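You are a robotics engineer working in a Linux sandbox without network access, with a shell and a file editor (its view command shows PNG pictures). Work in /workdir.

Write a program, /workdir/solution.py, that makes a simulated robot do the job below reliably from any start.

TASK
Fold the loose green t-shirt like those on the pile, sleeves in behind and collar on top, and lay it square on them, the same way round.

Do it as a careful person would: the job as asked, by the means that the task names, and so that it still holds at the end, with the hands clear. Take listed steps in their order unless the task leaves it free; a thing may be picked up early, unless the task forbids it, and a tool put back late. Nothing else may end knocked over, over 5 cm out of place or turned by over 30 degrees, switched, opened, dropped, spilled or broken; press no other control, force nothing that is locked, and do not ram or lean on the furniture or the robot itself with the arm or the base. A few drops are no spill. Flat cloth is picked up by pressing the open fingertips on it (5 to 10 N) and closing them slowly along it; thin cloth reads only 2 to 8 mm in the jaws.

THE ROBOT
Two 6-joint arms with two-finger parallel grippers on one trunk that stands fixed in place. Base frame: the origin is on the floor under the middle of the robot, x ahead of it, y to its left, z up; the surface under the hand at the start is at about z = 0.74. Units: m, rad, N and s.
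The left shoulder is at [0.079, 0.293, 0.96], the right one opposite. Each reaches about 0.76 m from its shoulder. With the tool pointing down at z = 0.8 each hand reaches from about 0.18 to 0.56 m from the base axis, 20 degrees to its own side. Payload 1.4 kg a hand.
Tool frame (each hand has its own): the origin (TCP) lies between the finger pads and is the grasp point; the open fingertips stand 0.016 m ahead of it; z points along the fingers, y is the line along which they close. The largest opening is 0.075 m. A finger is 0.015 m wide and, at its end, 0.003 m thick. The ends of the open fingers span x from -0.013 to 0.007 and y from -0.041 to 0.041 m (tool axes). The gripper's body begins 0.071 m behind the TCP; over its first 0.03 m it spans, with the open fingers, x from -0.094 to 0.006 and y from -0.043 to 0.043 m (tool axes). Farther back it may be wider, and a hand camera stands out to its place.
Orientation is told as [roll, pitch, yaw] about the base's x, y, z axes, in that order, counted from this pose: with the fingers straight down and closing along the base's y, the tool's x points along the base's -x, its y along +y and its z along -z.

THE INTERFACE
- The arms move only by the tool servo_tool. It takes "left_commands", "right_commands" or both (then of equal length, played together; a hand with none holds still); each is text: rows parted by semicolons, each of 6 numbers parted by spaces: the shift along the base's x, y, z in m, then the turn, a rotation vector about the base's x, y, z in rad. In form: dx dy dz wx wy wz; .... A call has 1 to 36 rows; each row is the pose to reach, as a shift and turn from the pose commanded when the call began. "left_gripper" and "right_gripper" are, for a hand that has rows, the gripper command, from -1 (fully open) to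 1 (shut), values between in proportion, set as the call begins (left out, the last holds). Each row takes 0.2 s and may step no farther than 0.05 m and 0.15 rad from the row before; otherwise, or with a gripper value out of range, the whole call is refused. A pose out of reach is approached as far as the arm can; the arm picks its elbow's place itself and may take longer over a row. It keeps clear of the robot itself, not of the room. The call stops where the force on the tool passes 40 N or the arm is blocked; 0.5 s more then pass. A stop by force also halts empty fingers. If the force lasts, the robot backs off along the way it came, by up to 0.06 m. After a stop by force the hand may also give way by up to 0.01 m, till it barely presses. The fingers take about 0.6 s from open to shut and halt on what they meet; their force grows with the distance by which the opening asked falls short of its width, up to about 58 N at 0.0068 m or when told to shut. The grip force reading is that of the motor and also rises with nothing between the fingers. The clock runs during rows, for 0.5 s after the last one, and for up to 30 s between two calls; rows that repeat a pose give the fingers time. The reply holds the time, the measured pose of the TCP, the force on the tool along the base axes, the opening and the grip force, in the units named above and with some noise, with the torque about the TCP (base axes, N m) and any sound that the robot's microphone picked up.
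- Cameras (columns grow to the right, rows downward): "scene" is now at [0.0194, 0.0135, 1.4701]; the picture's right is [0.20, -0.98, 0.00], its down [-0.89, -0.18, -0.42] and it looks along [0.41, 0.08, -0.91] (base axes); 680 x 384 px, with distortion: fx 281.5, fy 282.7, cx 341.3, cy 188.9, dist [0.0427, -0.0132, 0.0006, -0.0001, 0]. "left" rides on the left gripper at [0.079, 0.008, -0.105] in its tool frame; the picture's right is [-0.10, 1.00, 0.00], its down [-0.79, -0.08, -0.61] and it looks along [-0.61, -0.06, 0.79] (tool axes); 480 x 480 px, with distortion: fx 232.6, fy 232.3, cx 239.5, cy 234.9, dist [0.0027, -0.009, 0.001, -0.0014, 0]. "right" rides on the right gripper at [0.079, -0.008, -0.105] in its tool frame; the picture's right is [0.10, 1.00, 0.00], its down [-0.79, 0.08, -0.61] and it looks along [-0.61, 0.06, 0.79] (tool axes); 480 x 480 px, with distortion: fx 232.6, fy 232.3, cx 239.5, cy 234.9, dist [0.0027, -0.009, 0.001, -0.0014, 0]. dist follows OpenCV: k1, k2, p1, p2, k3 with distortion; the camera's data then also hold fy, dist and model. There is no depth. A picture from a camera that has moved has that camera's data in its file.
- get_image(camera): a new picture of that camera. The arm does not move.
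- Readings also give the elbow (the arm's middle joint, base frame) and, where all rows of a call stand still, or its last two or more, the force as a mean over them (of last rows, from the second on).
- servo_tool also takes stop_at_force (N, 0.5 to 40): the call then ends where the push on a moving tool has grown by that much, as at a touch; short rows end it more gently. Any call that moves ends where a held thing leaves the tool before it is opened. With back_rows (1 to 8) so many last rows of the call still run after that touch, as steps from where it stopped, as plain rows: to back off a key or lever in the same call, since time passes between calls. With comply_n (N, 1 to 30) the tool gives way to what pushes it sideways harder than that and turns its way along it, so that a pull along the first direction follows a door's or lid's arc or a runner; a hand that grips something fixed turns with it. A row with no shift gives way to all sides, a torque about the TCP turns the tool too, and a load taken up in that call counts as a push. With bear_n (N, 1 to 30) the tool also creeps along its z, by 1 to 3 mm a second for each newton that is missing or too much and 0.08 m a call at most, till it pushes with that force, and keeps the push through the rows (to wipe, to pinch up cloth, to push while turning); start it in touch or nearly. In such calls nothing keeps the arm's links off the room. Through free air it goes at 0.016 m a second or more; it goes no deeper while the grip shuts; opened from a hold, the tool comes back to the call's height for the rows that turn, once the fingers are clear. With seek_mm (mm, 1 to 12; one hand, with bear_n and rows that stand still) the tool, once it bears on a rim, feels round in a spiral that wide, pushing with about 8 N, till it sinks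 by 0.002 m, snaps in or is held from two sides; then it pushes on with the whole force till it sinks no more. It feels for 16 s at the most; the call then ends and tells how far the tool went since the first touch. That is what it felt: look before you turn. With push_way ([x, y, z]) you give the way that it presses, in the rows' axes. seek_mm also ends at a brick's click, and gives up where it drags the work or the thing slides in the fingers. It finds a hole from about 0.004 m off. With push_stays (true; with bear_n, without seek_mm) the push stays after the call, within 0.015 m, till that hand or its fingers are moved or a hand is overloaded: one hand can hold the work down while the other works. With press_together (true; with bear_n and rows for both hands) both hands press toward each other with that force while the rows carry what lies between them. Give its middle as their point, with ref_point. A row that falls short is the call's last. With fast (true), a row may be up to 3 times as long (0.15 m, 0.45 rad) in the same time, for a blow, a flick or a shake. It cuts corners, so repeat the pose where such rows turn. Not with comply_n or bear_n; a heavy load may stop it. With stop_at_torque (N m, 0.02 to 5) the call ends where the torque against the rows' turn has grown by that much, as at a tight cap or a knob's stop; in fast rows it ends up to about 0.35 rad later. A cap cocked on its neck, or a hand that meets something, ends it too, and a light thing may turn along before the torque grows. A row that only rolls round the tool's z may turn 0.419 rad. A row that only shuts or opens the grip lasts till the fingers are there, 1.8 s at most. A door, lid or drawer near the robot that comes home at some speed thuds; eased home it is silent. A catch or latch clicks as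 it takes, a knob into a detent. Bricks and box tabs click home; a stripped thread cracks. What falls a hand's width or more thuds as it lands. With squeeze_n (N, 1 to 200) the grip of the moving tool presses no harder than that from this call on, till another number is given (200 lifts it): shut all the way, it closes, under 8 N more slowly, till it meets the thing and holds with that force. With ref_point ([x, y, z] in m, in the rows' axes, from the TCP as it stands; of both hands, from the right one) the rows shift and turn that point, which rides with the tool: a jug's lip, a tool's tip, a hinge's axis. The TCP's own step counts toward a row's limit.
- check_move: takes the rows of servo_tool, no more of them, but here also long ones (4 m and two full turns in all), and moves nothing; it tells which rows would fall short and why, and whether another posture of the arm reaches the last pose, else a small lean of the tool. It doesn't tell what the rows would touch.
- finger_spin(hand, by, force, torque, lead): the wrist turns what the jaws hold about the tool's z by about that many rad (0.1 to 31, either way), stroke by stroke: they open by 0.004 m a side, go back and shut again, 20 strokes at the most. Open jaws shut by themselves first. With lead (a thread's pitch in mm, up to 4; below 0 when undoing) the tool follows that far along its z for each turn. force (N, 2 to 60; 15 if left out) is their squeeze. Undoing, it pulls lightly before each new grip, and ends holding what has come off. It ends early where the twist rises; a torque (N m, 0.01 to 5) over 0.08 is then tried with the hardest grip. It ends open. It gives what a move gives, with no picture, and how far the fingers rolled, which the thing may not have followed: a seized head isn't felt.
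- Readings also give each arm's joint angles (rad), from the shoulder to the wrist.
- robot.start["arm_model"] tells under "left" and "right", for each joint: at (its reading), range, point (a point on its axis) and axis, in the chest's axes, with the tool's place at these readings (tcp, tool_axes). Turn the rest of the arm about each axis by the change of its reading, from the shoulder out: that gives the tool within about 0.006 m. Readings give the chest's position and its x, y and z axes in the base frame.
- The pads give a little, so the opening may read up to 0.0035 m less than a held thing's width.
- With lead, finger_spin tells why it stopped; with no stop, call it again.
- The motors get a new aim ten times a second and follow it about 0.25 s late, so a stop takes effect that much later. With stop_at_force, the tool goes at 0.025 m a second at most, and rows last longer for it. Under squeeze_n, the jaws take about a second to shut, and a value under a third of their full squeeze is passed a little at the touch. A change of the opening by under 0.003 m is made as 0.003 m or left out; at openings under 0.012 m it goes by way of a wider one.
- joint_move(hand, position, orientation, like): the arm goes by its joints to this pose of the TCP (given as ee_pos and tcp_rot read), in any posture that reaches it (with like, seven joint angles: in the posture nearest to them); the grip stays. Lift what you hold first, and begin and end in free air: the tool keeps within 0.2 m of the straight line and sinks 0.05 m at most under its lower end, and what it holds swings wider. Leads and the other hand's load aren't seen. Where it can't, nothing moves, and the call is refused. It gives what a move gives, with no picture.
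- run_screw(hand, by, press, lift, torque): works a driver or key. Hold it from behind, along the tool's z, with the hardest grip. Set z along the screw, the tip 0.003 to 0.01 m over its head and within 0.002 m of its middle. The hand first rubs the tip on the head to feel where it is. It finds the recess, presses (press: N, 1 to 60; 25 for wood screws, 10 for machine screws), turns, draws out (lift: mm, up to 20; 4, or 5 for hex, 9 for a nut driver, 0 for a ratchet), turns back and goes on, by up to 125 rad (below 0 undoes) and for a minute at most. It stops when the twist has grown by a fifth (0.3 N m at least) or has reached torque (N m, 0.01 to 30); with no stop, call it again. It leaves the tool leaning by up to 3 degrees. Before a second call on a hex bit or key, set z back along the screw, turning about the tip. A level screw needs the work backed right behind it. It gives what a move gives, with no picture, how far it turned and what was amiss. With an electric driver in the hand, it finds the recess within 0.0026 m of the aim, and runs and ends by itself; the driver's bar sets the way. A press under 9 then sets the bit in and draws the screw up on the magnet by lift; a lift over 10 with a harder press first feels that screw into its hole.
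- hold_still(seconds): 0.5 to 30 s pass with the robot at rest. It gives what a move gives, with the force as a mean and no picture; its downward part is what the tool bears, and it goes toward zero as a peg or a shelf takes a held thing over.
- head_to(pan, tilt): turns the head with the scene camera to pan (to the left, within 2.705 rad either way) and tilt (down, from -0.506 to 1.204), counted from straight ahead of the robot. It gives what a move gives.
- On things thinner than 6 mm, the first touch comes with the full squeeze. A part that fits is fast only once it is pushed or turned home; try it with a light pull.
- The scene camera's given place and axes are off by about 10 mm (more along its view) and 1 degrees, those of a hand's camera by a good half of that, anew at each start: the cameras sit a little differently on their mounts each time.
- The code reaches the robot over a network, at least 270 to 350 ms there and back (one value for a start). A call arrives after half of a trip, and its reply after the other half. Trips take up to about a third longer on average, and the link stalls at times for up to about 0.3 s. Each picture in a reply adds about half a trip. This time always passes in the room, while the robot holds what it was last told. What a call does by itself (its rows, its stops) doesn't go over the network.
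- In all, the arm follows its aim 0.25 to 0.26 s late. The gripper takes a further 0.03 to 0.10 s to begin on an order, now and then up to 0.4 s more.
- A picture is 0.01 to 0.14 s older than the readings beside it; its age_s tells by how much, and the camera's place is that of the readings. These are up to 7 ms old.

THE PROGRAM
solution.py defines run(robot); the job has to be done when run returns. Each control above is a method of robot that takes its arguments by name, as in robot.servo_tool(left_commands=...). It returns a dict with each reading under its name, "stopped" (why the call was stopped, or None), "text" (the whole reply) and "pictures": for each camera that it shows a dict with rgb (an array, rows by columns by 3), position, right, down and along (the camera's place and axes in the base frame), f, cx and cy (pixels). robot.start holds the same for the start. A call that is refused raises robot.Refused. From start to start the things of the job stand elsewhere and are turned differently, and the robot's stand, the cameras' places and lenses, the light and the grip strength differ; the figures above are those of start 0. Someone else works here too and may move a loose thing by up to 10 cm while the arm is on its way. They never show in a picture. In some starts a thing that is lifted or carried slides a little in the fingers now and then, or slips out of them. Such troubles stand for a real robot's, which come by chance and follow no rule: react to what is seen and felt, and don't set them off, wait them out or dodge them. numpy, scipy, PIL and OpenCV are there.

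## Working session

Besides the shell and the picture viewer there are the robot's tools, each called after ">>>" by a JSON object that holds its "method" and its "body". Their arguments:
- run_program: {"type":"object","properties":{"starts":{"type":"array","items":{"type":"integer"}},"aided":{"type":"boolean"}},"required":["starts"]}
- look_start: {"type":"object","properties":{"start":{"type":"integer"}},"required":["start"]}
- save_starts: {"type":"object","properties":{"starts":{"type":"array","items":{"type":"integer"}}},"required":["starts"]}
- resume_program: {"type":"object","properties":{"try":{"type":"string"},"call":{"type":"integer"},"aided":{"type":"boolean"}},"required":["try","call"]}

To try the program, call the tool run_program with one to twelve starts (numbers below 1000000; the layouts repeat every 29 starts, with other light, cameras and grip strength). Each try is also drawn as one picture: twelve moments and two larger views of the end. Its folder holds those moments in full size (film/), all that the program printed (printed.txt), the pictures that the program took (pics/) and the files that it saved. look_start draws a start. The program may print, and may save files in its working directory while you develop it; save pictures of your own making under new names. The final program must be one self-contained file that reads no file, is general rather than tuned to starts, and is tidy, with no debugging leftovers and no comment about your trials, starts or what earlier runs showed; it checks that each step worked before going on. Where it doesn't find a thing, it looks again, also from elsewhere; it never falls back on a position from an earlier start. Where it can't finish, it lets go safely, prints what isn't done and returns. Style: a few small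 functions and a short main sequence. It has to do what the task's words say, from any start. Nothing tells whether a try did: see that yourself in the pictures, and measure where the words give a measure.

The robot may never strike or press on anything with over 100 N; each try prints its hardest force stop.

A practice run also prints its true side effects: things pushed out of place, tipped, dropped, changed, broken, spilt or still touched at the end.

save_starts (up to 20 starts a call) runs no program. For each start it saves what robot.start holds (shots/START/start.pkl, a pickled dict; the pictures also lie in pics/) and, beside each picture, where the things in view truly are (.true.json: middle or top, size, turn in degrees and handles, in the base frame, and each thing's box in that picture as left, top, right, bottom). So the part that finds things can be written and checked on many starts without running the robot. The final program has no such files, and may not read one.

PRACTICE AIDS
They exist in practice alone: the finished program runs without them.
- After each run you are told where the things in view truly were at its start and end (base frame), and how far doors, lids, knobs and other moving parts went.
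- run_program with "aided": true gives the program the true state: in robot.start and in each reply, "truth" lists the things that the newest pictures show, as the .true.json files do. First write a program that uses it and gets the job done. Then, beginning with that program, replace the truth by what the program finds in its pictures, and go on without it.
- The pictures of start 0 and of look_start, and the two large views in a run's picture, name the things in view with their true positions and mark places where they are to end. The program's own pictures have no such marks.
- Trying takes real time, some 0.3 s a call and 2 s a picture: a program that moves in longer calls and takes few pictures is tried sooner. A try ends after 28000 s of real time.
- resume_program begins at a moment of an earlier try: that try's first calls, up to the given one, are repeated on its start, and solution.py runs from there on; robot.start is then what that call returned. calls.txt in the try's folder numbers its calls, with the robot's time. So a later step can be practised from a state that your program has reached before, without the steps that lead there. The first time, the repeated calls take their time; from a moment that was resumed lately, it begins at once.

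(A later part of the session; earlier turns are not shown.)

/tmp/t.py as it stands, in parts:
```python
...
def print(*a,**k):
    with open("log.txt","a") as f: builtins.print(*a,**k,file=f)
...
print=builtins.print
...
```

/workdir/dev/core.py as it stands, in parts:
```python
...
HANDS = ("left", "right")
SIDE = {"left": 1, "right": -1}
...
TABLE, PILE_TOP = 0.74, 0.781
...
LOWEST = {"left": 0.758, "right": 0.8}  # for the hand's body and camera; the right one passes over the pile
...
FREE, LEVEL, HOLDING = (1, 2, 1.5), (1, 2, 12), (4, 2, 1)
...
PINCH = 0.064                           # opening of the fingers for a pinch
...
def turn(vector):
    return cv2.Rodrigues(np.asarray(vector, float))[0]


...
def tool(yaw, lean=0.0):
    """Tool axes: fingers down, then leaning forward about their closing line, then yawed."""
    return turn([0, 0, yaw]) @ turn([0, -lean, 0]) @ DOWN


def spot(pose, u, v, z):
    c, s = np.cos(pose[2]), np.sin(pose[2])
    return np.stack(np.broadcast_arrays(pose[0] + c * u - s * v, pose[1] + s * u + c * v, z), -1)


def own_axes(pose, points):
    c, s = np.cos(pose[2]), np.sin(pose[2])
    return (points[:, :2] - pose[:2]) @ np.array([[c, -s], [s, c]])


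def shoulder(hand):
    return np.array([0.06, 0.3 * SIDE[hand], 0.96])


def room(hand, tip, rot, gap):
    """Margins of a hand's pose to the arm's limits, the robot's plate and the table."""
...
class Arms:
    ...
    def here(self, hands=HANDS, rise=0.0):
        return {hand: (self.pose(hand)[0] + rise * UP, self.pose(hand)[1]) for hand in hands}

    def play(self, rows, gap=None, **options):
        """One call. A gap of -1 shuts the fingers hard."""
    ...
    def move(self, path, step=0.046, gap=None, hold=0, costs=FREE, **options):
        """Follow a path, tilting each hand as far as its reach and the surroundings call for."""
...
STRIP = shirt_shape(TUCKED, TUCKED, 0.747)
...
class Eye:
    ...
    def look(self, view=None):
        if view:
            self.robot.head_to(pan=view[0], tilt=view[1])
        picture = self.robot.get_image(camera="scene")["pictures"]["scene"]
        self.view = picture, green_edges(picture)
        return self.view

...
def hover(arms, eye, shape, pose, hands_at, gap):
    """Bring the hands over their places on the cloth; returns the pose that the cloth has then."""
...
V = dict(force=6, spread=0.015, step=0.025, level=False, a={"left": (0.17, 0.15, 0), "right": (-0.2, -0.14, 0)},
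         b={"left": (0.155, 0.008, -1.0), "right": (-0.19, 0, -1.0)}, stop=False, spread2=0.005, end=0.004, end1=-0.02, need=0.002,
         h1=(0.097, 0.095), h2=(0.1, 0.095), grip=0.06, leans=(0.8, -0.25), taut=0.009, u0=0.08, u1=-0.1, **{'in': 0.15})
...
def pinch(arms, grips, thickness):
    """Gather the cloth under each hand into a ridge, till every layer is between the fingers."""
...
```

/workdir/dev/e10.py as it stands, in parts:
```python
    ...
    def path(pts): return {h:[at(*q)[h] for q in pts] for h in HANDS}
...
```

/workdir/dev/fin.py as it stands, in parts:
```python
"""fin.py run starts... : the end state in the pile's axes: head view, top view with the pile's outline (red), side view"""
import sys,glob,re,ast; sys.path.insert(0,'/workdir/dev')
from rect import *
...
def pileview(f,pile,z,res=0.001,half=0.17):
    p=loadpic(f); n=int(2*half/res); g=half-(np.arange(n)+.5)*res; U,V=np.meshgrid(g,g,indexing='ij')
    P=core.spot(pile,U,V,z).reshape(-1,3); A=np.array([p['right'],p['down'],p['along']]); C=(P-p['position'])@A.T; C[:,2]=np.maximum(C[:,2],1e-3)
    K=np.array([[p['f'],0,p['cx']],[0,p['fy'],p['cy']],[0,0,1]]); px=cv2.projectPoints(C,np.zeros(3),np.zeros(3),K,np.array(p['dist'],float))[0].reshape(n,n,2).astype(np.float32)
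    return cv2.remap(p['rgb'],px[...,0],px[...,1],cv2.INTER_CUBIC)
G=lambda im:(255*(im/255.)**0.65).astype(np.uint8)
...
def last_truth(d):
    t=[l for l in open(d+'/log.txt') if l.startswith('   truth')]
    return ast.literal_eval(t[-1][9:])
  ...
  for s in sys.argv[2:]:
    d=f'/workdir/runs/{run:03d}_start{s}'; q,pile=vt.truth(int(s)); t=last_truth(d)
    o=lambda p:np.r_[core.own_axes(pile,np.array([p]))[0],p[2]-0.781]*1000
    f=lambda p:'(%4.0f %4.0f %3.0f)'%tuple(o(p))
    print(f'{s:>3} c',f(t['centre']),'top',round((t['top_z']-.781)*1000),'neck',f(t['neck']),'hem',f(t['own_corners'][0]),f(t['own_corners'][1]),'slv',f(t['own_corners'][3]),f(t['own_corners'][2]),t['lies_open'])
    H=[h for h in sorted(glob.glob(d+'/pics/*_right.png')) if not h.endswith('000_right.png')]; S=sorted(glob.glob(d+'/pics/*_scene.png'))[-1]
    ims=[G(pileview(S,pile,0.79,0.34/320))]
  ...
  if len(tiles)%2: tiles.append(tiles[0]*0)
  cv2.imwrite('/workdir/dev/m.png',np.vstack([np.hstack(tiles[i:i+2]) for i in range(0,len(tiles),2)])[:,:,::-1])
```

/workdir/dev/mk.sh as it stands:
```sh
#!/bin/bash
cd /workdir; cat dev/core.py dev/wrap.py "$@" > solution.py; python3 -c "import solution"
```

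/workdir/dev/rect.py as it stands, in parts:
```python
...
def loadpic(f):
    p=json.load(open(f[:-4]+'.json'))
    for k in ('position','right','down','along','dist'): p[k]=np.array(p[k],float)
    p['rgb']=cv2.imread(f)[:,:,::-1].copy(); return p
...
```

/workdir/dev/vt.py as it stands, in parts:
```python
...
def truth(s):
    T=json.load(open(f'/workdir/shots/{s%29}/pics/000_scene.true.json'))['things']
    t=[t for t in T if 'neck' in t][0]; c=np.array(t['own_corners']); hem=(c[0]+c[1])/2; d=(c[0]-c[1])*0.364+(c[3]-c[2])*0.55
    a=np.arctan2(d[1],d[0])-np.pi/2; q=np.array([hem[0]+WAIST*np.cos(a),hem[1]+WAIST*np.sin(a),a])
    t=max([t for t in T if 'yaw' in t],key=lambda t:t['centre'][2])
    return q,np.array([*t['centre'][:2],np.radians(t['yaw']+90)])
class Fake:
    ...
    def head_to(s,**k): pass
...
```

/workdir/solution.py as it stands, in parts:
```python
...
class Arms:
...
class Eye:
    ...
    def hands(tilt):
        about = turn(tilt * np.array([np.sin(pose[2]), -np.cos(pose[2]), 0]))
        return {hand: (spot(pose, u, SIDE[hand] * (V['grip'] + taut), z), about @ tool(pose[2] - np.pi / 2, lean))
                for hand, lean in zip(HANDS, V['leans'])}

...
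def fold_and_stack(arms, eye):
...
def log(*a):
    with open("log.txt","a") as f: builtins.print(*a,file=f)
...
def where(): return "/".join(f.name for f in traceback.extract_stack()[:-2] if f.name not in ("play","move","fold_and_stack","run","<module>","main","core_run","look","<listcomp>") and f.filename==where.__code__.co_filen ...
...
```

```bash
cd /workdir/dev; cat > fin2.py <<'E'
"""fin2.py run starts: per start: hang, before release, end (head views rectified in the pile's axes), hand view"""
import sys,glob; sys.path.insert(0,'/workdir/dev')
from fin import *
run=int(sys.argv[1]); tiles=[]
for s in sys.argv[2:]:
    d=f'/workdir/runs/{run:03d}_start{s}'; q,pile=vt.truth(int(s)%29); t=last_truth(d)
    o=lambda p:np.r_[core.own_axes(pile,np.array([p]))[0],p[2]-0.781]*1000
    f=lambda p:'(%4.0f %4.0f %3.0f)'%tuple(o(p))
    print(f'{s:>3} c',f(t['centre']),'top',round((t['top_z']-.781)*1000),'neck',f(t['neck']),'hem',f(t['own_corners'][0]),f(t['own_corners'][1]),'slv',f(t['own_corners'][3]),f(t['own_corners'][2]),t['lies_open'])
    H=[h for h in sorted(glob.glob(d+'/pics/*_right.png')) if not h.endswith('000_right.png')]; S=sorted(glob.glob(d+'/pics/*_scene.png'))
    ims=[G(pileview(x,pile,0.79,0.44/320,0.22)) for x in S[-3:]]
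    ims.append(cv2.resize(G(loadpic(H[-1])['rgb'][:400,40:440]),(320,320),interpolation=cv2.INTER_AREA) if H else ims[0]*0)
    ims=[cv2.resize(i,(320,320)) for i in ims]
    cv2.putText(ims[0],s,(5,315),0,0.6,(255,0,0),2); tiles.append(np.hstack(ims))
cv2.imwrite('/workdir/dev/m.png',np.vstack(tiles)[:,:,::-1])
E
python3 fin2.py 24 2 5 9 12
```

```text
  2 c ( -15    9  15) top 50 neck ( 104    6   2) hem (  70   87   7) (  79 -106  12) slv (  42   24  12) (  37    6  14) 0.29
  5 c (  -5    7  18) top 47 neck ( 114    9   2) hem (  65  106   2) (  98  -78  27) slv (  47    0  10) (  48  -10  12) 0.28
  9 c ( -20    8  18) top 50 neck (  93   -2   2) hem (  63   75   4) (  53  -77   8) slv (  56   27  17) (  47    7  10) 0.27
 12 c ( -15   -3  14) top 41 neck (  95  -12   2) hem (  69   80  11) (  65 -110  -5) slv (  59   38  23) (  32  -15   8) 0.31
```

View /workdir/dev/m.png

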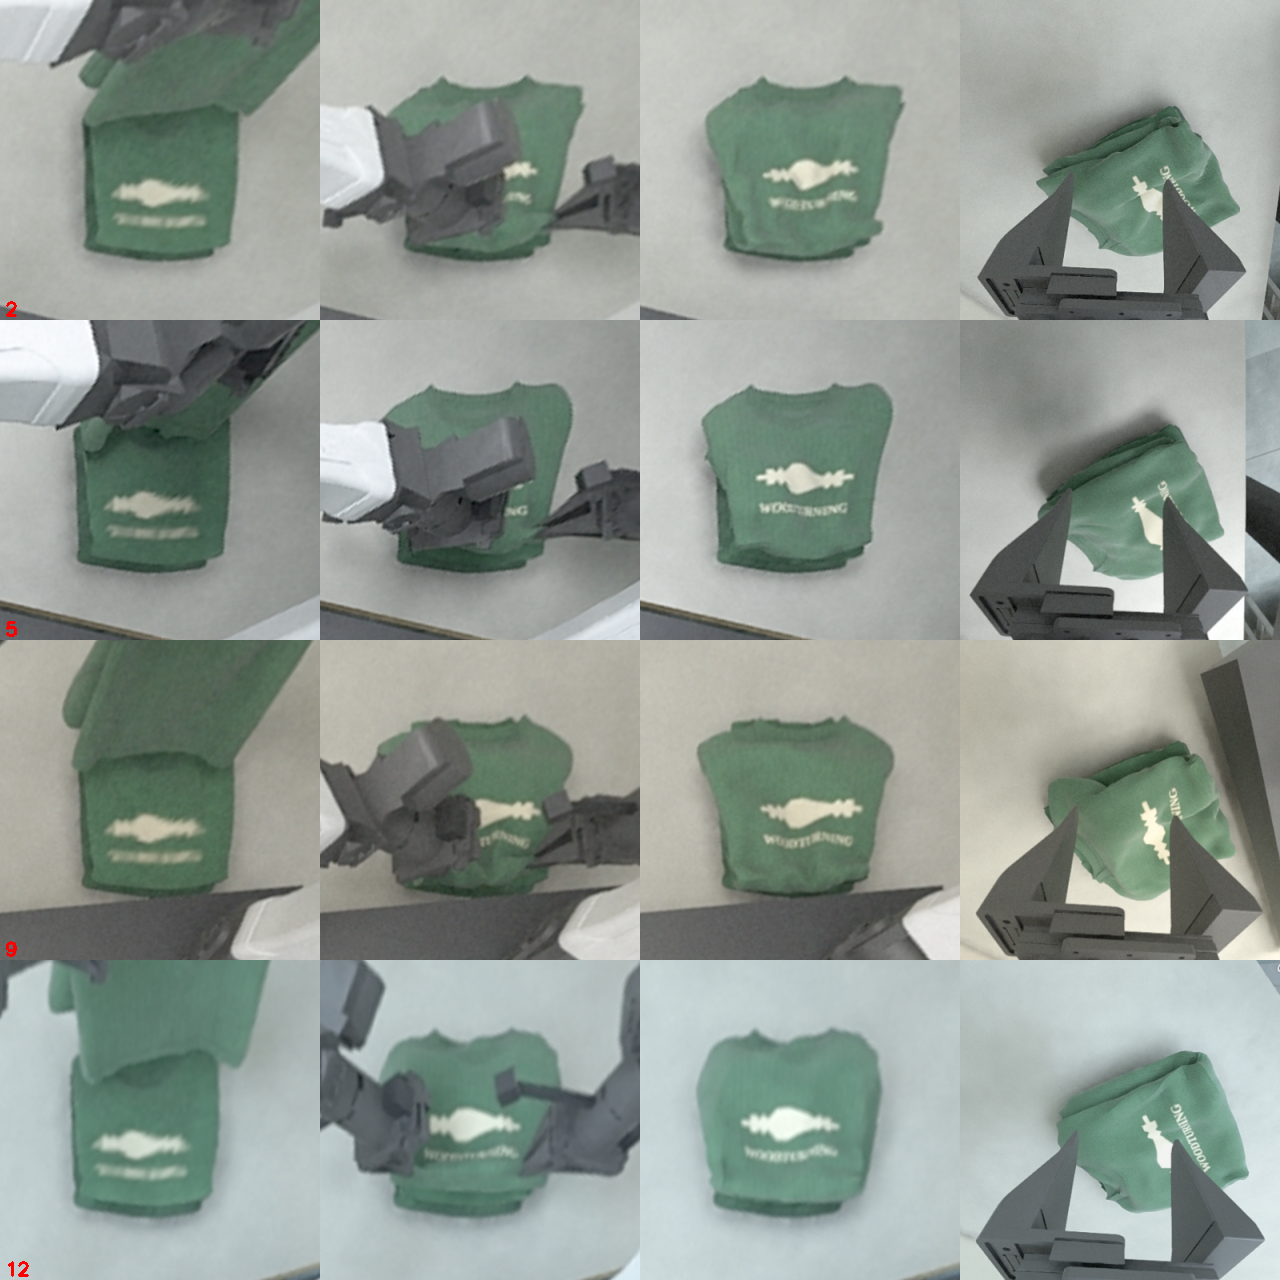

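```bash
cd /workdir/dev; python3 fin2.py 24 7 0 18 8; cp m.png m1.png; python3 fin2.py 24 4 19 14 23
```

```text
  7 c ( -12   -1  16) top 38 neck ( 102   -5   2) hem (  87   93   2) (  81  -69   6) slv (  57   10   5) (  52   -5   8) 0.29
  0 c ( -10   -6  15) top 39 neck (  90    2   2) hem (  73   55   4) (  67  -68   4) slv (  66   29  13) (  48  -18  19) 0.29
 18 c ( -17    3  15) top 43 neck (  98    9   2) hem (  85   80   5) (  71  -60  14) slv (  37   11  21) (  40    4  25) 0.29
  8 c ( -10    0  14) top 37 neck ( 106   -0   2) hem (  94   54   2) (  71  -81   3) slv (  51    4   8) (  38   -8  15) 0.29
  4 c ( -15   36   8) top 43 neck (  98   36   2) hem (  87   96   6) (  94  -56  11) slv (  37   61   7) (  44   31   6) 0.29
 19 c (  -9   35   3) top 35 neck (  97   63   7) hem (  51  129 -40) (  94   -3   9) slv (  61   82   5) (  42   39   9) 0.3
 14 c ( 168  269 151) top 244 neck ( 158  288  51) hem ( 123  305  13) ( 213  229  27) slv ( 143  278  90) ( 181  257  90) 0.12
 23 c ( -18   36   7) top 32 neck ( 105   52   2) hem (  49  117  -7) ( 136  -42   1) slv (  46   71   5) (  31   39   5) 0.32
```

View /workdir/dev/m1.png

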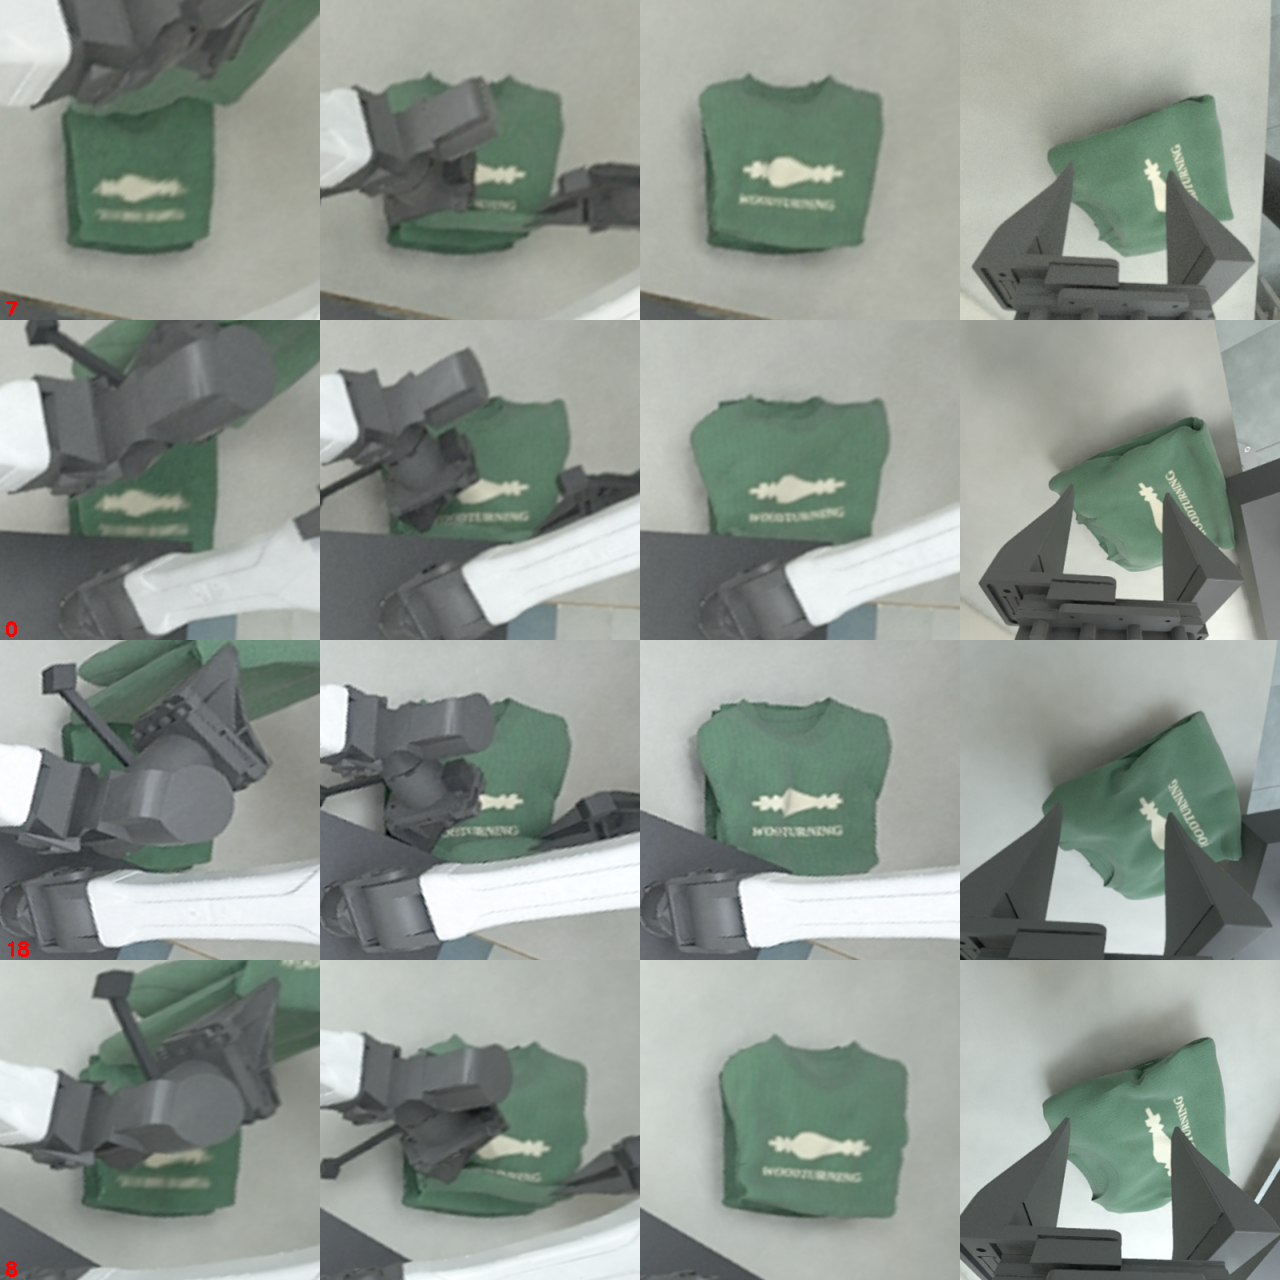

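View /workdir/dev/m.png

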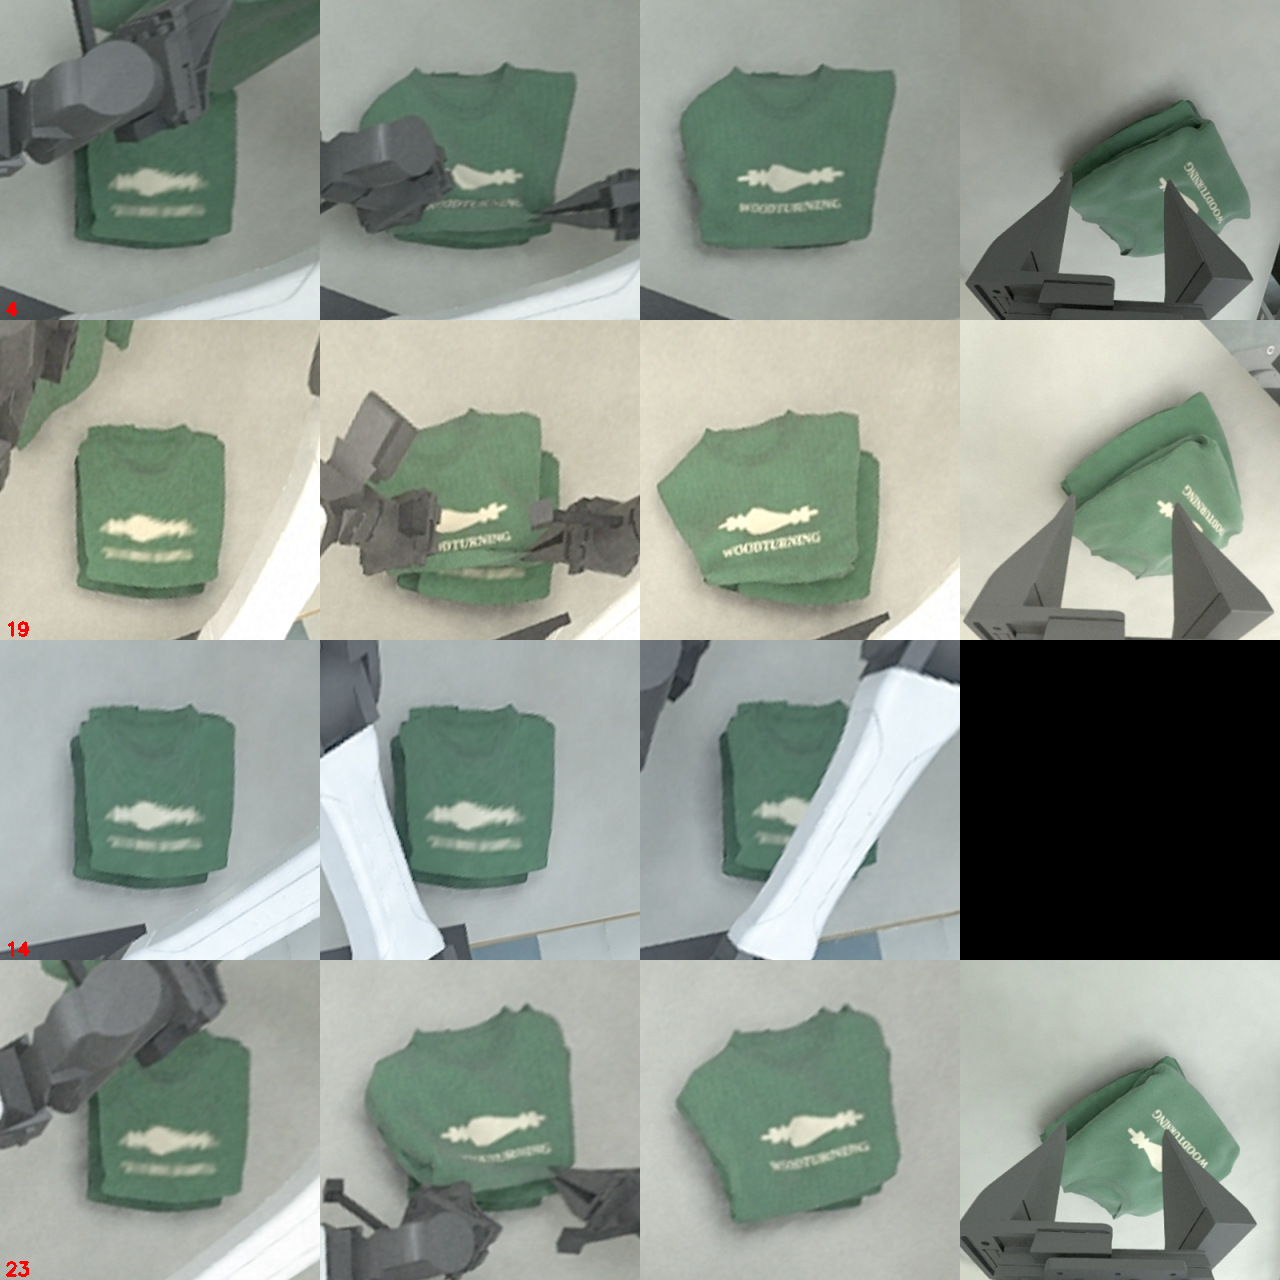

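```bash
cd /workdir/dev; cat > reach.py <<'E'
import sys; sys.path.insert(0,'/workdir/dev')
from core import *
import vt
def over(p,u,v,z):
    o=spot(p,u,v,z)-shoulder('left'); return (np.hypot(np.hypot(*o[:2])-0.02,o[2])-0.75)*1000
R=[]
for s in range(29):
    q,p=vt.truth(s); R.append((over(p,0.08,0.05,1.0),s,p))
for o,s,p in sorted(R,key=lambda r:r[0]):
    a=shoulder('left')[:2]-p[:2]; 
    print(f'{s:3d} pile {p[0]:.3f} {p[1]:.3f} {np.degrees(p[2]):4.0f}  touch {o:5.0f}  mid {over(p,0,0.05,0.9):5.0f} end {over(p,-0.1,0.05,0.8):5.0f} | far corner low {over(p,0.09,0.075,0.81):5.0f} hang {over(p,0.11,0.075,1.24):5.0f} | dir to shoulder in pile axes {np.degrees(np.arctan2(a[1],a[0])-p[2]):4.0f}')
E
python3 reach.py; grep -n "def pat" -A22 core_022.py; tail -12 ../runs/024_start14/log.txt
```

```text
 21 pile 0.309 -0.290    9  touch  -151  mid  -175 end  -173 | far corner low  -152 hang  -100 | dir to shoulder in pile axes  104
  9 pile 0.316 -0.299   -5  touch  -117  mid  -159 end  -183 | far corner low  -114 hang   -60 | dir to shoulder in pile axes  118
 11 pile 0.328 -0.374   34  touch  -106  mid   -91 end   -45 | far corner low  -115 hang   -74 | dir to shoulder in pile axes   78
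 26 pile 0.311 -0.365   19  touch  -101  mid  -106 end   -85 | far corner low  -107 hang   -62 | dir to shoulder in pile axes   92
 10 pile 0.402 -0.302    6  touch   -84  mid  -120 end  -138 | far corner low   -84 hang   -33 | dir to shoulder in pile axes  114
  2 pile 0.428 -0.303   13  touch   -78  mid  -108 end  -117 | far corner low   -80 hang   -31 | dir to shoulder in pile axes  108
  6 pile 0.365 -0.396   30  touch   -64  mid   -57 end   -23 | far corner low   -73 hang   -32 | dir to shoulder in pile axes   84
 17 pile 0.400 -0.306   -7  touch   -61  mid  -112 end  -151 | far corner low   -56 hang    -3 | dir to shoulder in pile axes  126
 22 pile 0.355 -0.370   10  touch   -61  mid   -84 end   -85 | far corner low   -65 hang   -18 | dir to shoulder in pile axes  104
  5 pile 0.416 -0.337   13  touch   -59  mid   -85 end   -91 | far corner low   -62 hang   -15 | dir to shoulder in pile axes  106
  7 pile 0.423 -0.335   13  touch   -56  mid   -84 end   -91 | far corner low   -60 hang   -12 | dir to shoulder in pile axes  107
 18 pile 0.295 -0.428   22  touch   -55  mid   -52 end   -23 | far corner low   -64 hang   -24 | dir to shoulder in pile axes   86
  0 pile 0.274 -0.411    4  touch   -52  mid   -74 end   -74 | far corner low   -57 hang   -10 | dir to shoulder in pile axes  103
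 15 pile 0.395 -0.311  -17  touch   -44  mid  -104 end  -157 | far corner low   -36 hang    18 | dir to shoulder in pile axes  136
 27 pile 0.358 -0.348  -12  touch   -42  mid   -93 end  -133 | far corner low   -38 hang    14 | dir to shoulder in pile axes  127
  8 pile 0.398 -0.412   30  touch   -33  mid   -29 end     1 | far corner low   -43 hang    -3 | dir to shoulder in pile axes   85
  3 pile 0.418 -0.345    1  touch   -32  mid   -73 end  -100 | far corner low   -31 hang    18 | dir to shoulder in pile axes  118
  1 pile 0.444 -0.317   -4  touch   -30  mid   -80 end  -120 | far corner low   -26 hang    25 | dir to shoulder in pile axes  126
 25 pile 0.317 -0.401   -5  touch   -28  mid   -66 end   -88 | far corner low   -28 hang    20 | dir to shoulder in pile axes  115
 24 pile 0.411 -0.358   -1  touch   -22  mid   -65 end   -94 | far corner low   -21 hang    28 | dir to shoulder in pile axes  119
 12 pile 0.464 -0.288  -17  touch   -19  mid   -84 end  -144 | far corner low    -9 hang    44 | dir to shoulder in pile axes  141
 13 pile 0.288 -0.448    0  touch    -6  mid   -33 end   -42 | far corner low   -10 hang    35 | dir to shoulder in pile axes  107
 28 pile 0.405 -0.430   21  touch    -1  mid   -10 end     3 | far corner low    -9 hang    32 | dir to shoulder in pile axes   94
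 20 pile 0.472 -0.345   -4  touch    10  mid   -42 end   -83 | far corner low    13 hang    62 | dir to shoulder in pile axes  127
 16 pile 0.424 -0.391   -9  touch    25  mid   -26 end   -68 | far corner low    28 hang    77 | dir to shoulder in pile axes  127
 19 pile 0.378 -0.414  -21  touch    39  mid   -20 end   -74 | far corner low    45 hang    95 | dir to shoulder in pile axes  135
  4 pile 0.427 -0.472   21  touch    46  mid    37 end    49 | far corner low    37 hang    76 | dir to shoulder in pile axes   94
 23 pile 0.460 -0.434   10  touch    50  mid    21 end     8 | far corner low    45 hang    88 | dir to shoulder in pile axes  109
 14 pile 0.360 -0.545  -11  touch   130  mid    86 end    51 | far corner low   128 hang   171 | dir to shoulder in pile axes  121
465:def pat(arms, pile):
466-    """Press the folds of the packet flat with the right hand's open fingertips."""
467-    places = [(u, v, -np.pi / 2) for v, way in ((0.08, -1), (-0.08, 1)) for u in way * np.array([-0.055, 0.055])]
468-    places += [(0.03, 0, -np.pi / 2)]
469-    path = [{"right": (spot(pile, u, v, PILE_TOP + z), tool(pile[2] + yaw))}
470-            for u, v, yaw in places for z in (0.055, 0.007, 0.007, 0.055)]
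471-    arms.move(path, gap=0.06)
472-
473-
474-def fold_and_stack(arms, eye):
475-    arms.withdraw(wide=True)
476-    shirt, pile = eye.survey()
477-    inspect(arms, pile, False)
478-
479-    # With the collar to the left, each arm has one end of a side's fold line in reach.
480-    goal = np.array([0.47, np.clip(PILE.at(pile)[:, 1].max() + 0.33, 0.14, 0.18), 1.52])
481-    slide(arms, eye, FLAT, shirt, goal, V["a"])
482-    arms.withdraw()
483-    shirt = eye.find(FLAT, goal)
484-    fold_side(arms, eye, FLAT, shirt, 1, V['h1'], V['end1'])
485-    shirt = eye.find(HALF_DONE, shirt)
486-    fold_side(arms, eye, HALF_DONE, shirt, -1, V['h2'], V['end'])
487-    shirt = eye.find(STRIP, shirt)
   truth {'centre': [0.473, 0.036, 0.747], 'top_z': 0.766, 'own_corners': [[0.232, -0.061, 0.742], [0.281, -0.135, 0.741], [0.576, 0.133, 0.745], [0.588, 0.055, 0.741]], 'lies_open': 0.53, 'neck': [0.654, 0.154, 0.742]}
48 servo fold_onto_pile/pinch/press t=116.7  | l n4 [0.431 0.079 0.756] e[ 0  1 -1] w[0 0 0] F[-2.0, 0.9, 1.2] gap 0.0644 | r n4 [ 0.489 -0.027  0.756] e[-1  0 -1] w[0 0 0] F[2.3, 0.3, 0.2] gap 0.0651
49 servo fold_onto_pile/pinch/press t=118.7  | l n6 [0.437 0.073 0.746] e[  6  -5 -10] w[-2 -2 -1] F[-1.5, 1.0, 6.8] gap 0.0644 | r n6 [ 0.488 -0.024  0.747] e[-1  2 -9] w[1 0 0] F[-2.5, -2.0, 7.4] gap 0.0651
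50 servo fold_onto_pile/pinch t=124.6  | l n1 [0.443 0.068 0.745] e[ 6 -5 -2] w[-1 -2 -1] F[-2.3, 1.9, 9.3] gap 0.0078 | r n1 [ 0.488 -0.02   0.747] e[ 0  4 -1] w[2 0 0] F[2.1, 0.3, 10.3] gap 0.0069
51 head_ fold_onto_pile t=126.5 
52 servo fold_onto_pile t=132.9  | l n26 [ 0.513 -0.272  1.018] e[ -9   8 -13] w[-2  0  4] F[-0.7, 2.6, 0.5] gap 0.0071 | r n26 [ 0.611 -0.392  1.02 ] e[  1  -4 -11] w[-1  1 -2] F[-2.8, 3.1, -0.4] gap 0.0067
53 get_i fold_onto_pile t=None 
   truth {'centre': [0.576, -0.313, 0.932], 'top_z': 1.025, 'own_corners': [[0.539, -0.269, 0.794], [0.613, -0.361, 0.808], [0.587, -0.327, 0.871], [0.554, -0.299, 0.871]], 'lies_open': 0.12, 'neck': [0.57, -0.292, 0.832]}
54 servo fold_onto_pile t=142.3  | l n36 [ 0.353 -0.413  0.821] e[0 1 3] w[0 0 0] F[0.3, -1.7, -0.2] gap 0.0062 | r n36 [ 0.414 -0.54   0.819] e[ 3 -1  1] w[ 0 -1  1] F[-2.2, 2.3, -0.6] gap 0.0064
55 servo fold_onto_pile t=146.8  | l n27 [ 0.31  -0.427  0.819] e[41 -2 14] w[ -3 -21   2] F[1.0, 0.2, 0.1] gap 0.0046 | r n27 [ 0.306 -0.565  0.817] e[61 -7 10] w[ -1 -24  14] F[0.5, -1.9, -1.8] gap 0.0064
      >> left hand out of reach, approached as far as the arm can: row 18 (row 18: the arm would meet the robot's body; short by 0.009 m and 0.052 rad)
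      >> the left forearm leant on something, up to 5 N
```

```bash
cd /workdir/dev; cat > flare.py <<'E'
"""flare.py run starts: hand distance and flap spread after the waist pinch, at each picture"""
import sys,re,ast,numpy as np; sys.path.insert(0,'/workdir/dev'); import core,vt
def rows(d):
    L=open(d+'/log.txt').read().split('\n'); hands={}; out=[]; on=False; gaps={}
    for l in L:
        m=re.match(r'\d+ (\w+) (\S*)',l)
        if m: where=m[2]; kind=m[1]
        if m and m[1]=='servo':
            for h,p,g in re.findall(r'\| ([lr]) n\d+ \[([^\]]*)\].*?gap (\S+)',l): hands[h]=np.array(p.split(),float); gaps[h]=float(g)
            if where.endswith('pinch') and 'onto' in where: out.append(('pinch',dict(hands),None,dict(gaps)))
        if l.startswith('   truth') and ('onto' in where or out): out.append((where,dict(hands),ast.literal_eval(l[9:]),dict(gaps)))
        if l.startswith('TAG'): out.append((l[4:],None,None,None))
    return out
if __name__=='__main__':
  for s in sys.argv[2:]:
    d=f'/workdir/runs/{int(sys.argv[1]):03d}_start{s}'; q,pile=vt.truth(int(s)); line=f'{s:>3}'
    for w,h,t,g in rows(d):
        if h is None: line+='\n      '+w+' '; continue
        a=(h['l']-h['r']); D=np.linalg.norm(a); a/=D
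        if t is None: line+=' pinch %3.0f g%.1f/%.1f'%(D*1000,g['l']*1000,g['r']*1000); continue
        if D>0.25: a=core.spot(np.r_[0,0,pile[2]],0,1,0)
        c=np.array(t['own_corners']); line+=' | d%3.0f hem %3.0f slv %4.0f'%(D*1000,(c[0]-c[1])@a*1000,(c[3]-c[2])@a*1000)
    print(line)
E
python3 flare.py 24 2 5 9 12 7 0 18 4 8 19 14 23; echo; python3 flare.py 22 $(ls ../runs | grep ^022 | sed 's/.*start//'); grep -A25 "def variant" ../runs/022_start0/solution.py; which gcc g++ clang; nproc
```

```text
  2 | d123 hem  70 slv  -77 pinch 100 g7.7/7.6 | d157 hem 174 slv   10 | d138 hem 193 slv   18 | d1170 hem 193 slv   19 | d968 hem 193 slv   19
  5 | d124 hem 101 slv  -75 pinch 100 g3.6/6.8 pinch 126 g74.8/6.8 pinch 104 g5.0/6.8 | d153 hem 149 slv    8 | d138 hem 184 slv   10 | d1172 hem 184 slv   10 | d1000 hem 184 slv   10
  9 | d124 hem  94 slv  -51 | d879 hem  83 slv  -33 pinch  99 g6.8/7.4 | d158 hem 148 slv   28 | d136 hem 149 slv   21 | d1171 hem 151 slv   20 | d943 hem 151 slv   20
 12 | d124 hem  83 slv  -89 pinch 100 g6.3/7.5 | d148 hem 172 slv   51 | d137 hem 191 slv   55 | d1176 hem 189 slv   53 | d940 hem 189 slv   53
  7 | d122 hem  63 slv  -76 pinch  98 g7.0/8.5 | d147 hem 158 slv   15 | d132 hem 161 slv   15 | d1186 hem 162 slv   15 | d1010 hem 162 slv   15
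  0 | d122 hem  44 slv  -71 pinch 102 g6.7/6.3 | d147 hem 113 slv   33 | d127 hem 123 slv   47 | d1181 hem 123 slv   48 | d1064 hem 123 slv   48
 18 | d119 hem  88 slv  -79 pinch 101 g8.0/8.6 | d155 hem 129 slv    8 | d138 hem 139 slv    7 | d1175 hem 140 slv    6 | d1078 hem 140 slv    7
  4 | d121 hem  98 slv  -72 pinch 100 g7.2/7.6 | d154 hem 145 slv   16 | d137 hem 152 slv   28 | d1170 hem 152 slv   29 | d1135 hem 152 slv   29
  8 | d123 hem 129 slv  -86 pinch 100 g6.7/8.0 | d152 hem 115 slv   15 | d133 hem 134 slv   12 | d1184 hem 136 slv   12 | d1076 hem 136 slv   12
 19 | d122 hem  70 slv  -36 pinch 101 g6.7/7.3 | d149 hem 142 slv   27 | d122 hem 131 slv   43 | d1179 hem 132 slv   44 | d1051 hem 132 slv   44
 14 | d124 hem  89 slv  -74 pinch  99 g7.8/6.9 | d155 hem 118 slv   43
 23 | d120 hem  74 slv  -54 pinch 101 g3.9/6.8 pinch 135 g74.6/6.8 pinch 103 g7.0/6.8 | d140 hem 116 slv   37 | d150 hem 162 slv   30 | d1172 hem 159 slv   32 | d1101 hem 159 slv   32

  0 | d101 hem  31 slv  -89 pinch  81 g5.6/5.9 | d124 hem 106 slv  -23 | d106 hem  98 slv   -2 | d1180 hem 104 slv   10 | d925 hem 106 slv   12 | d1162 hem 106 slv   12 | d1175 hem 106 slv   11
  1 | d126 hem  47 slv  -75 pinch 104 g7.8/7.4 | d146 hem 120 slv   11 | d138 hem  76 slv   18 | d1175 hem  87 slv   23 | d846 hem  87 slv   23 | d1082 hem  87 slv   23 | d1169 hem  87 slv   23
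 10 | d124 hem  34 slv  -40 pinch 105 g7.0/5.9 | d148 hem 113 slv   12 | d134 hem 108 slv   24
 12 | d124 hem  52 slv  -67 pinch 107 g8.2/8.3 | d147 hem 107 slv  -35 | d134 hem  87 slv  -38 | d1175 hem  98 slv  -39 | d822 hem  97 slv  -39 | d1040 hem  97 slv  -39 | d1173 hem  97 slv  -39
  2 | d102 hem  78 slv  -91 pinch  79 g6.1/4.9 | d130 hem 167 slv    3 | d119 hem 162 slv   38 | d1173 hem 144 slv   23 | d826 hem 146 slv   23 | d966 hem 146 slv   23 | d1171 hem 146 slv   23
  3 | d102 hem  73 slv  -72 pinch  80 g6.6/8.4 | d124 hem 128 slv  -10 | d117 hem 111 slv    0 | d1174 hem 116 slv    2 | d865 hem 117 slv    1 | d1108 hem 117 slv    1 | d1173 hem 117 slv    1
  4 | d124 hem  91 slv -101 pinch 104 g8.0/8.2 | d145 hem 157 slv  -34 | d135 hem 169 slv   -2 | d1175 hem 195 slv   12 | d993 hem 195 slv   12 | d1230 hem 195 slv   12 | d1171 hem 195 slv   12
  5 | d128 hem  64 slv -106 pinch 105 g4.0/2.8 | d146 hem 180 slv   37 | d143 hem 164 slv   37 | d1174 hem 180 slv   54 | d864 hem 182 slv   59 | d1000 hem 182 slv   59 | d1169 hem 182 slv   59
  6 | d103 hem  38 slv  -92 pinch  79 g6.7/6.9 | d117 hem  95 slv  -59 | d104 hem 133 slv  -12
  7 | d102 hem  53 slv  -95 pinch  80 g7.2/8.1 | d125 hem 106 slv  -31 | d115 hem  98 slv  -26 | d1177 hem 123 slv  -28 | d867 hem 123 slv  -29 | d1003 hem 123 slv  -29 | d1170 hem 123 slv  -29
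  8 | d129 hem  57 slv  -78 pinch 104 g8.0/7.7 | d151 hem 111 slv   19 | d138 hem 126 slv   45 | d1176 hem 130 slv   50 | d934 hem 132 slv   48 | d1072 hem 132 slv   48 | d1170 hem 132 slv   48
  9 | d102 hem  47 slv  -81 | d880 hem  46 slv  -64 | d104 hem  46 slv  -81 | d879 hem  46 slv  -64 | d102 hem  47 slv  -81 | d877 hem  46 slv  -64
def variant(n):
    k=ORDER.index(n)
    V.update(grip=(0.05,0.062)[k%2],leans=((0.75,-0.4),(0.7,-0.3))[k%2],crease=k in (0,3,6,7))
    log(V)
2which: no gcc in (/usr/local/sbin:/usr/local/bin:/usr/sbin:/usr/bin:/sbin:/bin)
which: no g++ in (/usr/local/sbin:/usr/local/bin:/usr/sbin:/usr/bin:/sbin:/bin)
which: no clang in (/usr/local/sbin:/usr/local/bin:/usr/sbin:/usr/bin:/sbin:/bin)
```

```bash
cd /workdir/dev; cp core.py core_024.py; cat > var.py <<'E'
ORDER=[21,9,10,2,17,22,5,7,15,27,3,1]
CYC=[(-0.008,0.0),(0.002,0.0),(0.002,0.13),(-0.008,0.13)]
def variant(n):
    k=ORDER.index(n)
    V.update(grip=(0.05,0.062)[k%2],leans=((0.75,-0.35),(0.7,-0.25))[k%2],h1=(0.1,0.095),u0=0.09,u1=-0.095)
    j=k//2%4; V['cyc']=CYC[j:]+CYC[:j]
    log(V)
def carrying(pose,u,z,taut=None,toe=0.0):
    def hands(tilt):
        about = turn(tilt * np.array([np.sin(pose[2]), -np.cos(pose[2]), 0]))
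        return {hand: (spot(pose, u, SIDE[hand] * (V['grip'] + (taut or 0)), z), about @ tool(pose[2] - np.pi / 2, lean+SIDE[hand]*toe))
                for hand, lean in zip(HANDS, V['leans'])}
    def cost(tilt):
        return 0.02 * abs(tilt) - sum(np.minimum(room(hand, *place, 0.025), 0).sum() for hand, place in hands(tilt).items())
    return hands(min(np.arange(-0.3, 1.21, 0.05), key=cost) if taut is not None else 0)
def fold_onto_pile(arms, eye, pose, pile):
    def hands_at(pose, z=TABLE + 0.005, taut=None,toe=0):
        return carrying(pose, 0, z, taut,toe)
    LOWEST['right']=0.775
    pose = hover(arms, eye, STRIP, pose, hands_at, PINCH)
    pinch(arms, hands_at(pose), 0.0045)
    eye.look()
    start, end, low = V['u0'], V['u1'], PILE_TOP + 0.022
    descent = [(start, 0.25), (start, 0.21), (start - 0.015, 0.185), (start - 0.05, 0.145), (start - 0.095, 0.1), (end + 0.025, 0.05),(end,0.035)]
    for k,(taut,toe) in enumerate(V['cyc']):
        log(f"TAG {taut*1000:3.0f} {toe:4.2f}")
        if k==0:
            arms.move([hands_at(pose,0.78,-0.012)],costs=HOLDING)
            eye.robot.head_to(pan=-0.7, tilt=1.15)
            arms.move([hands_at(pose, 1.04, taut,toe)],step=0.035,costs=HOLDING)
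        else:
            arms.move([carrying(pile,-0.02,PILE_TOP+0.18,taut,toe)],step=0.035,costs=HOLDING)
        arms.move([carrying(pile,start,PILE_TOP+0.27,taut,toe)],step=0.035,costs=HOLDING)
        arms.move([carrying(pile,start,PILE_TOP+0.255,taut,toe)],step=0.035,hold=1,costs=HOLDING)
        eye.look()
        n=len(descent)
        arms.move([carrying(pile,u,PILE_TOP+z,*((taut,toe) if i<n-2 else (0.004,toe*(n-1-i)/2))) for i,(u,z) in enumerate(descent)][1:]+[carrying(pile,end,low,0.004)], step=0.02, hold=1, costs=HOLDING)
        eye.look()
    arms.play([arms.here()], 0.025)
    return pile
E
./mk.sh dev/var.py; cat ks.py | head -60
```

```text
"""kinematic dry run of core for all layouts"""
import sys,pickle; sys.path.insert(0,'/workdir/dev')
import core
from core import *
import vt, time
class R:
    class Refused(Exception): pass
    def __init__(s,n):
        s.start={k:v for k,v in pickle.load(open(f'/workdir/shots/{n}/start.pkl','rb')).items() if k!='pictures'}
        s.st=dict(s.start); s.t=0; s.calls=[]; s.gap={h:0.075 for h in HANDS}
    def servo_tool(s,**k):
        rec={}
        for h in HANDS:
            if h+'_commands' not in k: continue
            rows=np.array([[float(x) for x in r.split()] for r in k[h+'_commands'].split(';')])
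            assert len(rows)<=36
            p0=np.array(s.st[h+'_ee_pos']); R0=Rotation.from_euler('xyz',s.st[h+'_tcp_rot']).as_matrix()@DOWN
            if h+'_gripper' in k: s.gap[h]=max((1-k[h+'_gripper'])*0.03825-0.002,0)
            pp,RR=p0,R0; out=[]
            for r in rows:
                p=p0+r[:3]; Rn=turn(r[3:])@R0
                assert np.linalg.norm(p-pp)<=0.05,(h,p,pp); assert np.linalg.norm(turn_between(RR,Rn))<=0.15
                pp,RR=p,Rn; out.append((p+Rn@TIP,Rn,room(h,p+Rn@TIP,Rn,s.gap[h])))
            s.st[h+'_ee_pos']=pp; s.st[h+'_tcp_rot']=Rotation.from_matrix(RR@DOWN.T).as_euler('xyz')
            s.st[h+'_force']=[0,0,9]; s.st[h+'_finger_gap']=0.007; rec[h]=out
        s.t+=0.2*len(rows)+0.9
        s.calls.append(([f.name for f in __import__('traceback').extract_stack()[3:-1]],rec,k))
        return {**s.st,'stopped':None}
    def hold_still(s,**k): return {**s.st,'stopped':None}
class E:
    def __init__(s,n): s.n=n
    def survey(s): return vt.truth(s.n)
    def find(s,shape,guess,**k): return np.array(guess)
    def moved(s,*a): return False
    def look(s,*a): pass
    robot=type('H',(),{'head_to':lambda *a,**k:0})
def dry(n):
    r=R(n); fold_and_stack(Arms(r),E(n)); return r
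if __name__=='__main__':
  for n in map(int,sys.argv[1:]) if sys.argv[1:] else range(29):
    t=time.time(); r=dry(n); msg=[]
    for i,(st,rec,k) in enumerate(r.calls):
        for h,out in rec.items():
            m=np.array([o[2] for o in out]); j=np.unravel_index(m.argmin(),m.shape)
            m[:,0]=0; j=np.unravel_index(m.argmin(),m.shape)
            if m.min()<-0.004: msg.append(f"{i}:{'/'.join(x for x in st if x not in('play','move','fold_and_stack','dry'))}:{h[0]} c{j[1]} {m.min()*1000:.0f}")
    print(n,'t',round(r.t),'calls',len(r.calls),'cpu',round(time.time()-t,1),msg)
```

```bash
cd /workdir/dev; cat > ks2.py <<'E'
"""dry run of solution.py (with variants)"""
import sys; sys.path.insert(0,'/workdir/dev'); sys.path.insert(0,'/workdir')
import solution as S, ks, numpy as np, time
S.log=lambda *a:None
for n in map(int,sys.argv[1:]):
    t=time.time()
    if hasattr(S,'variant'): S.variant(n)
    r=ks.R(n); r.get_image=lambda **k:None
    S.fold_and_stack(S.Arms(r),ks.E(n)); msg=[]
    for i,(st,rec,k) in enumerate(r.calls):
        for h,out in rec.items():
            m=np.array([o[2] for o in out]); m[:,0]=0; j=np.unravel_index(m.argmin(),m.shape)
            if m.min()<-0.004: msg.append(f"{i}:{h[0]} c{j[1]} {m.min()*1000:.0f}")
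    print(n,'t',round(r.t),'calls',len(r.calls),'cpu',round(time.time()-t,1),msg)
E
python3 ks2.py 21 9 10 2 17 22 5 7 15 27 3 1
```

```text
21 t 148 calls 51 cpu 1.0 []
9 t 148 calls 51 cpu 2.0 []
10 t 147 calls 51 cpu 1.5 []
2 t 148 calls 51 cpu 1.3 []
17 t 148 calls 51 cpu 1.1 []
22 t 150 calls 51 cpu 1.3 []
5 t 150 calls 51 cpu 1.3 []
7 t 149 calls 51 cpu 2.6 []
15 t 148 calls 51 cpu 1.7 []
27 t 148 calls 51 cpu 1.1 []
3 t 150 calls 51 cpu 1.3 []
1 t 148 calls 51 cpu 1.2 []
```

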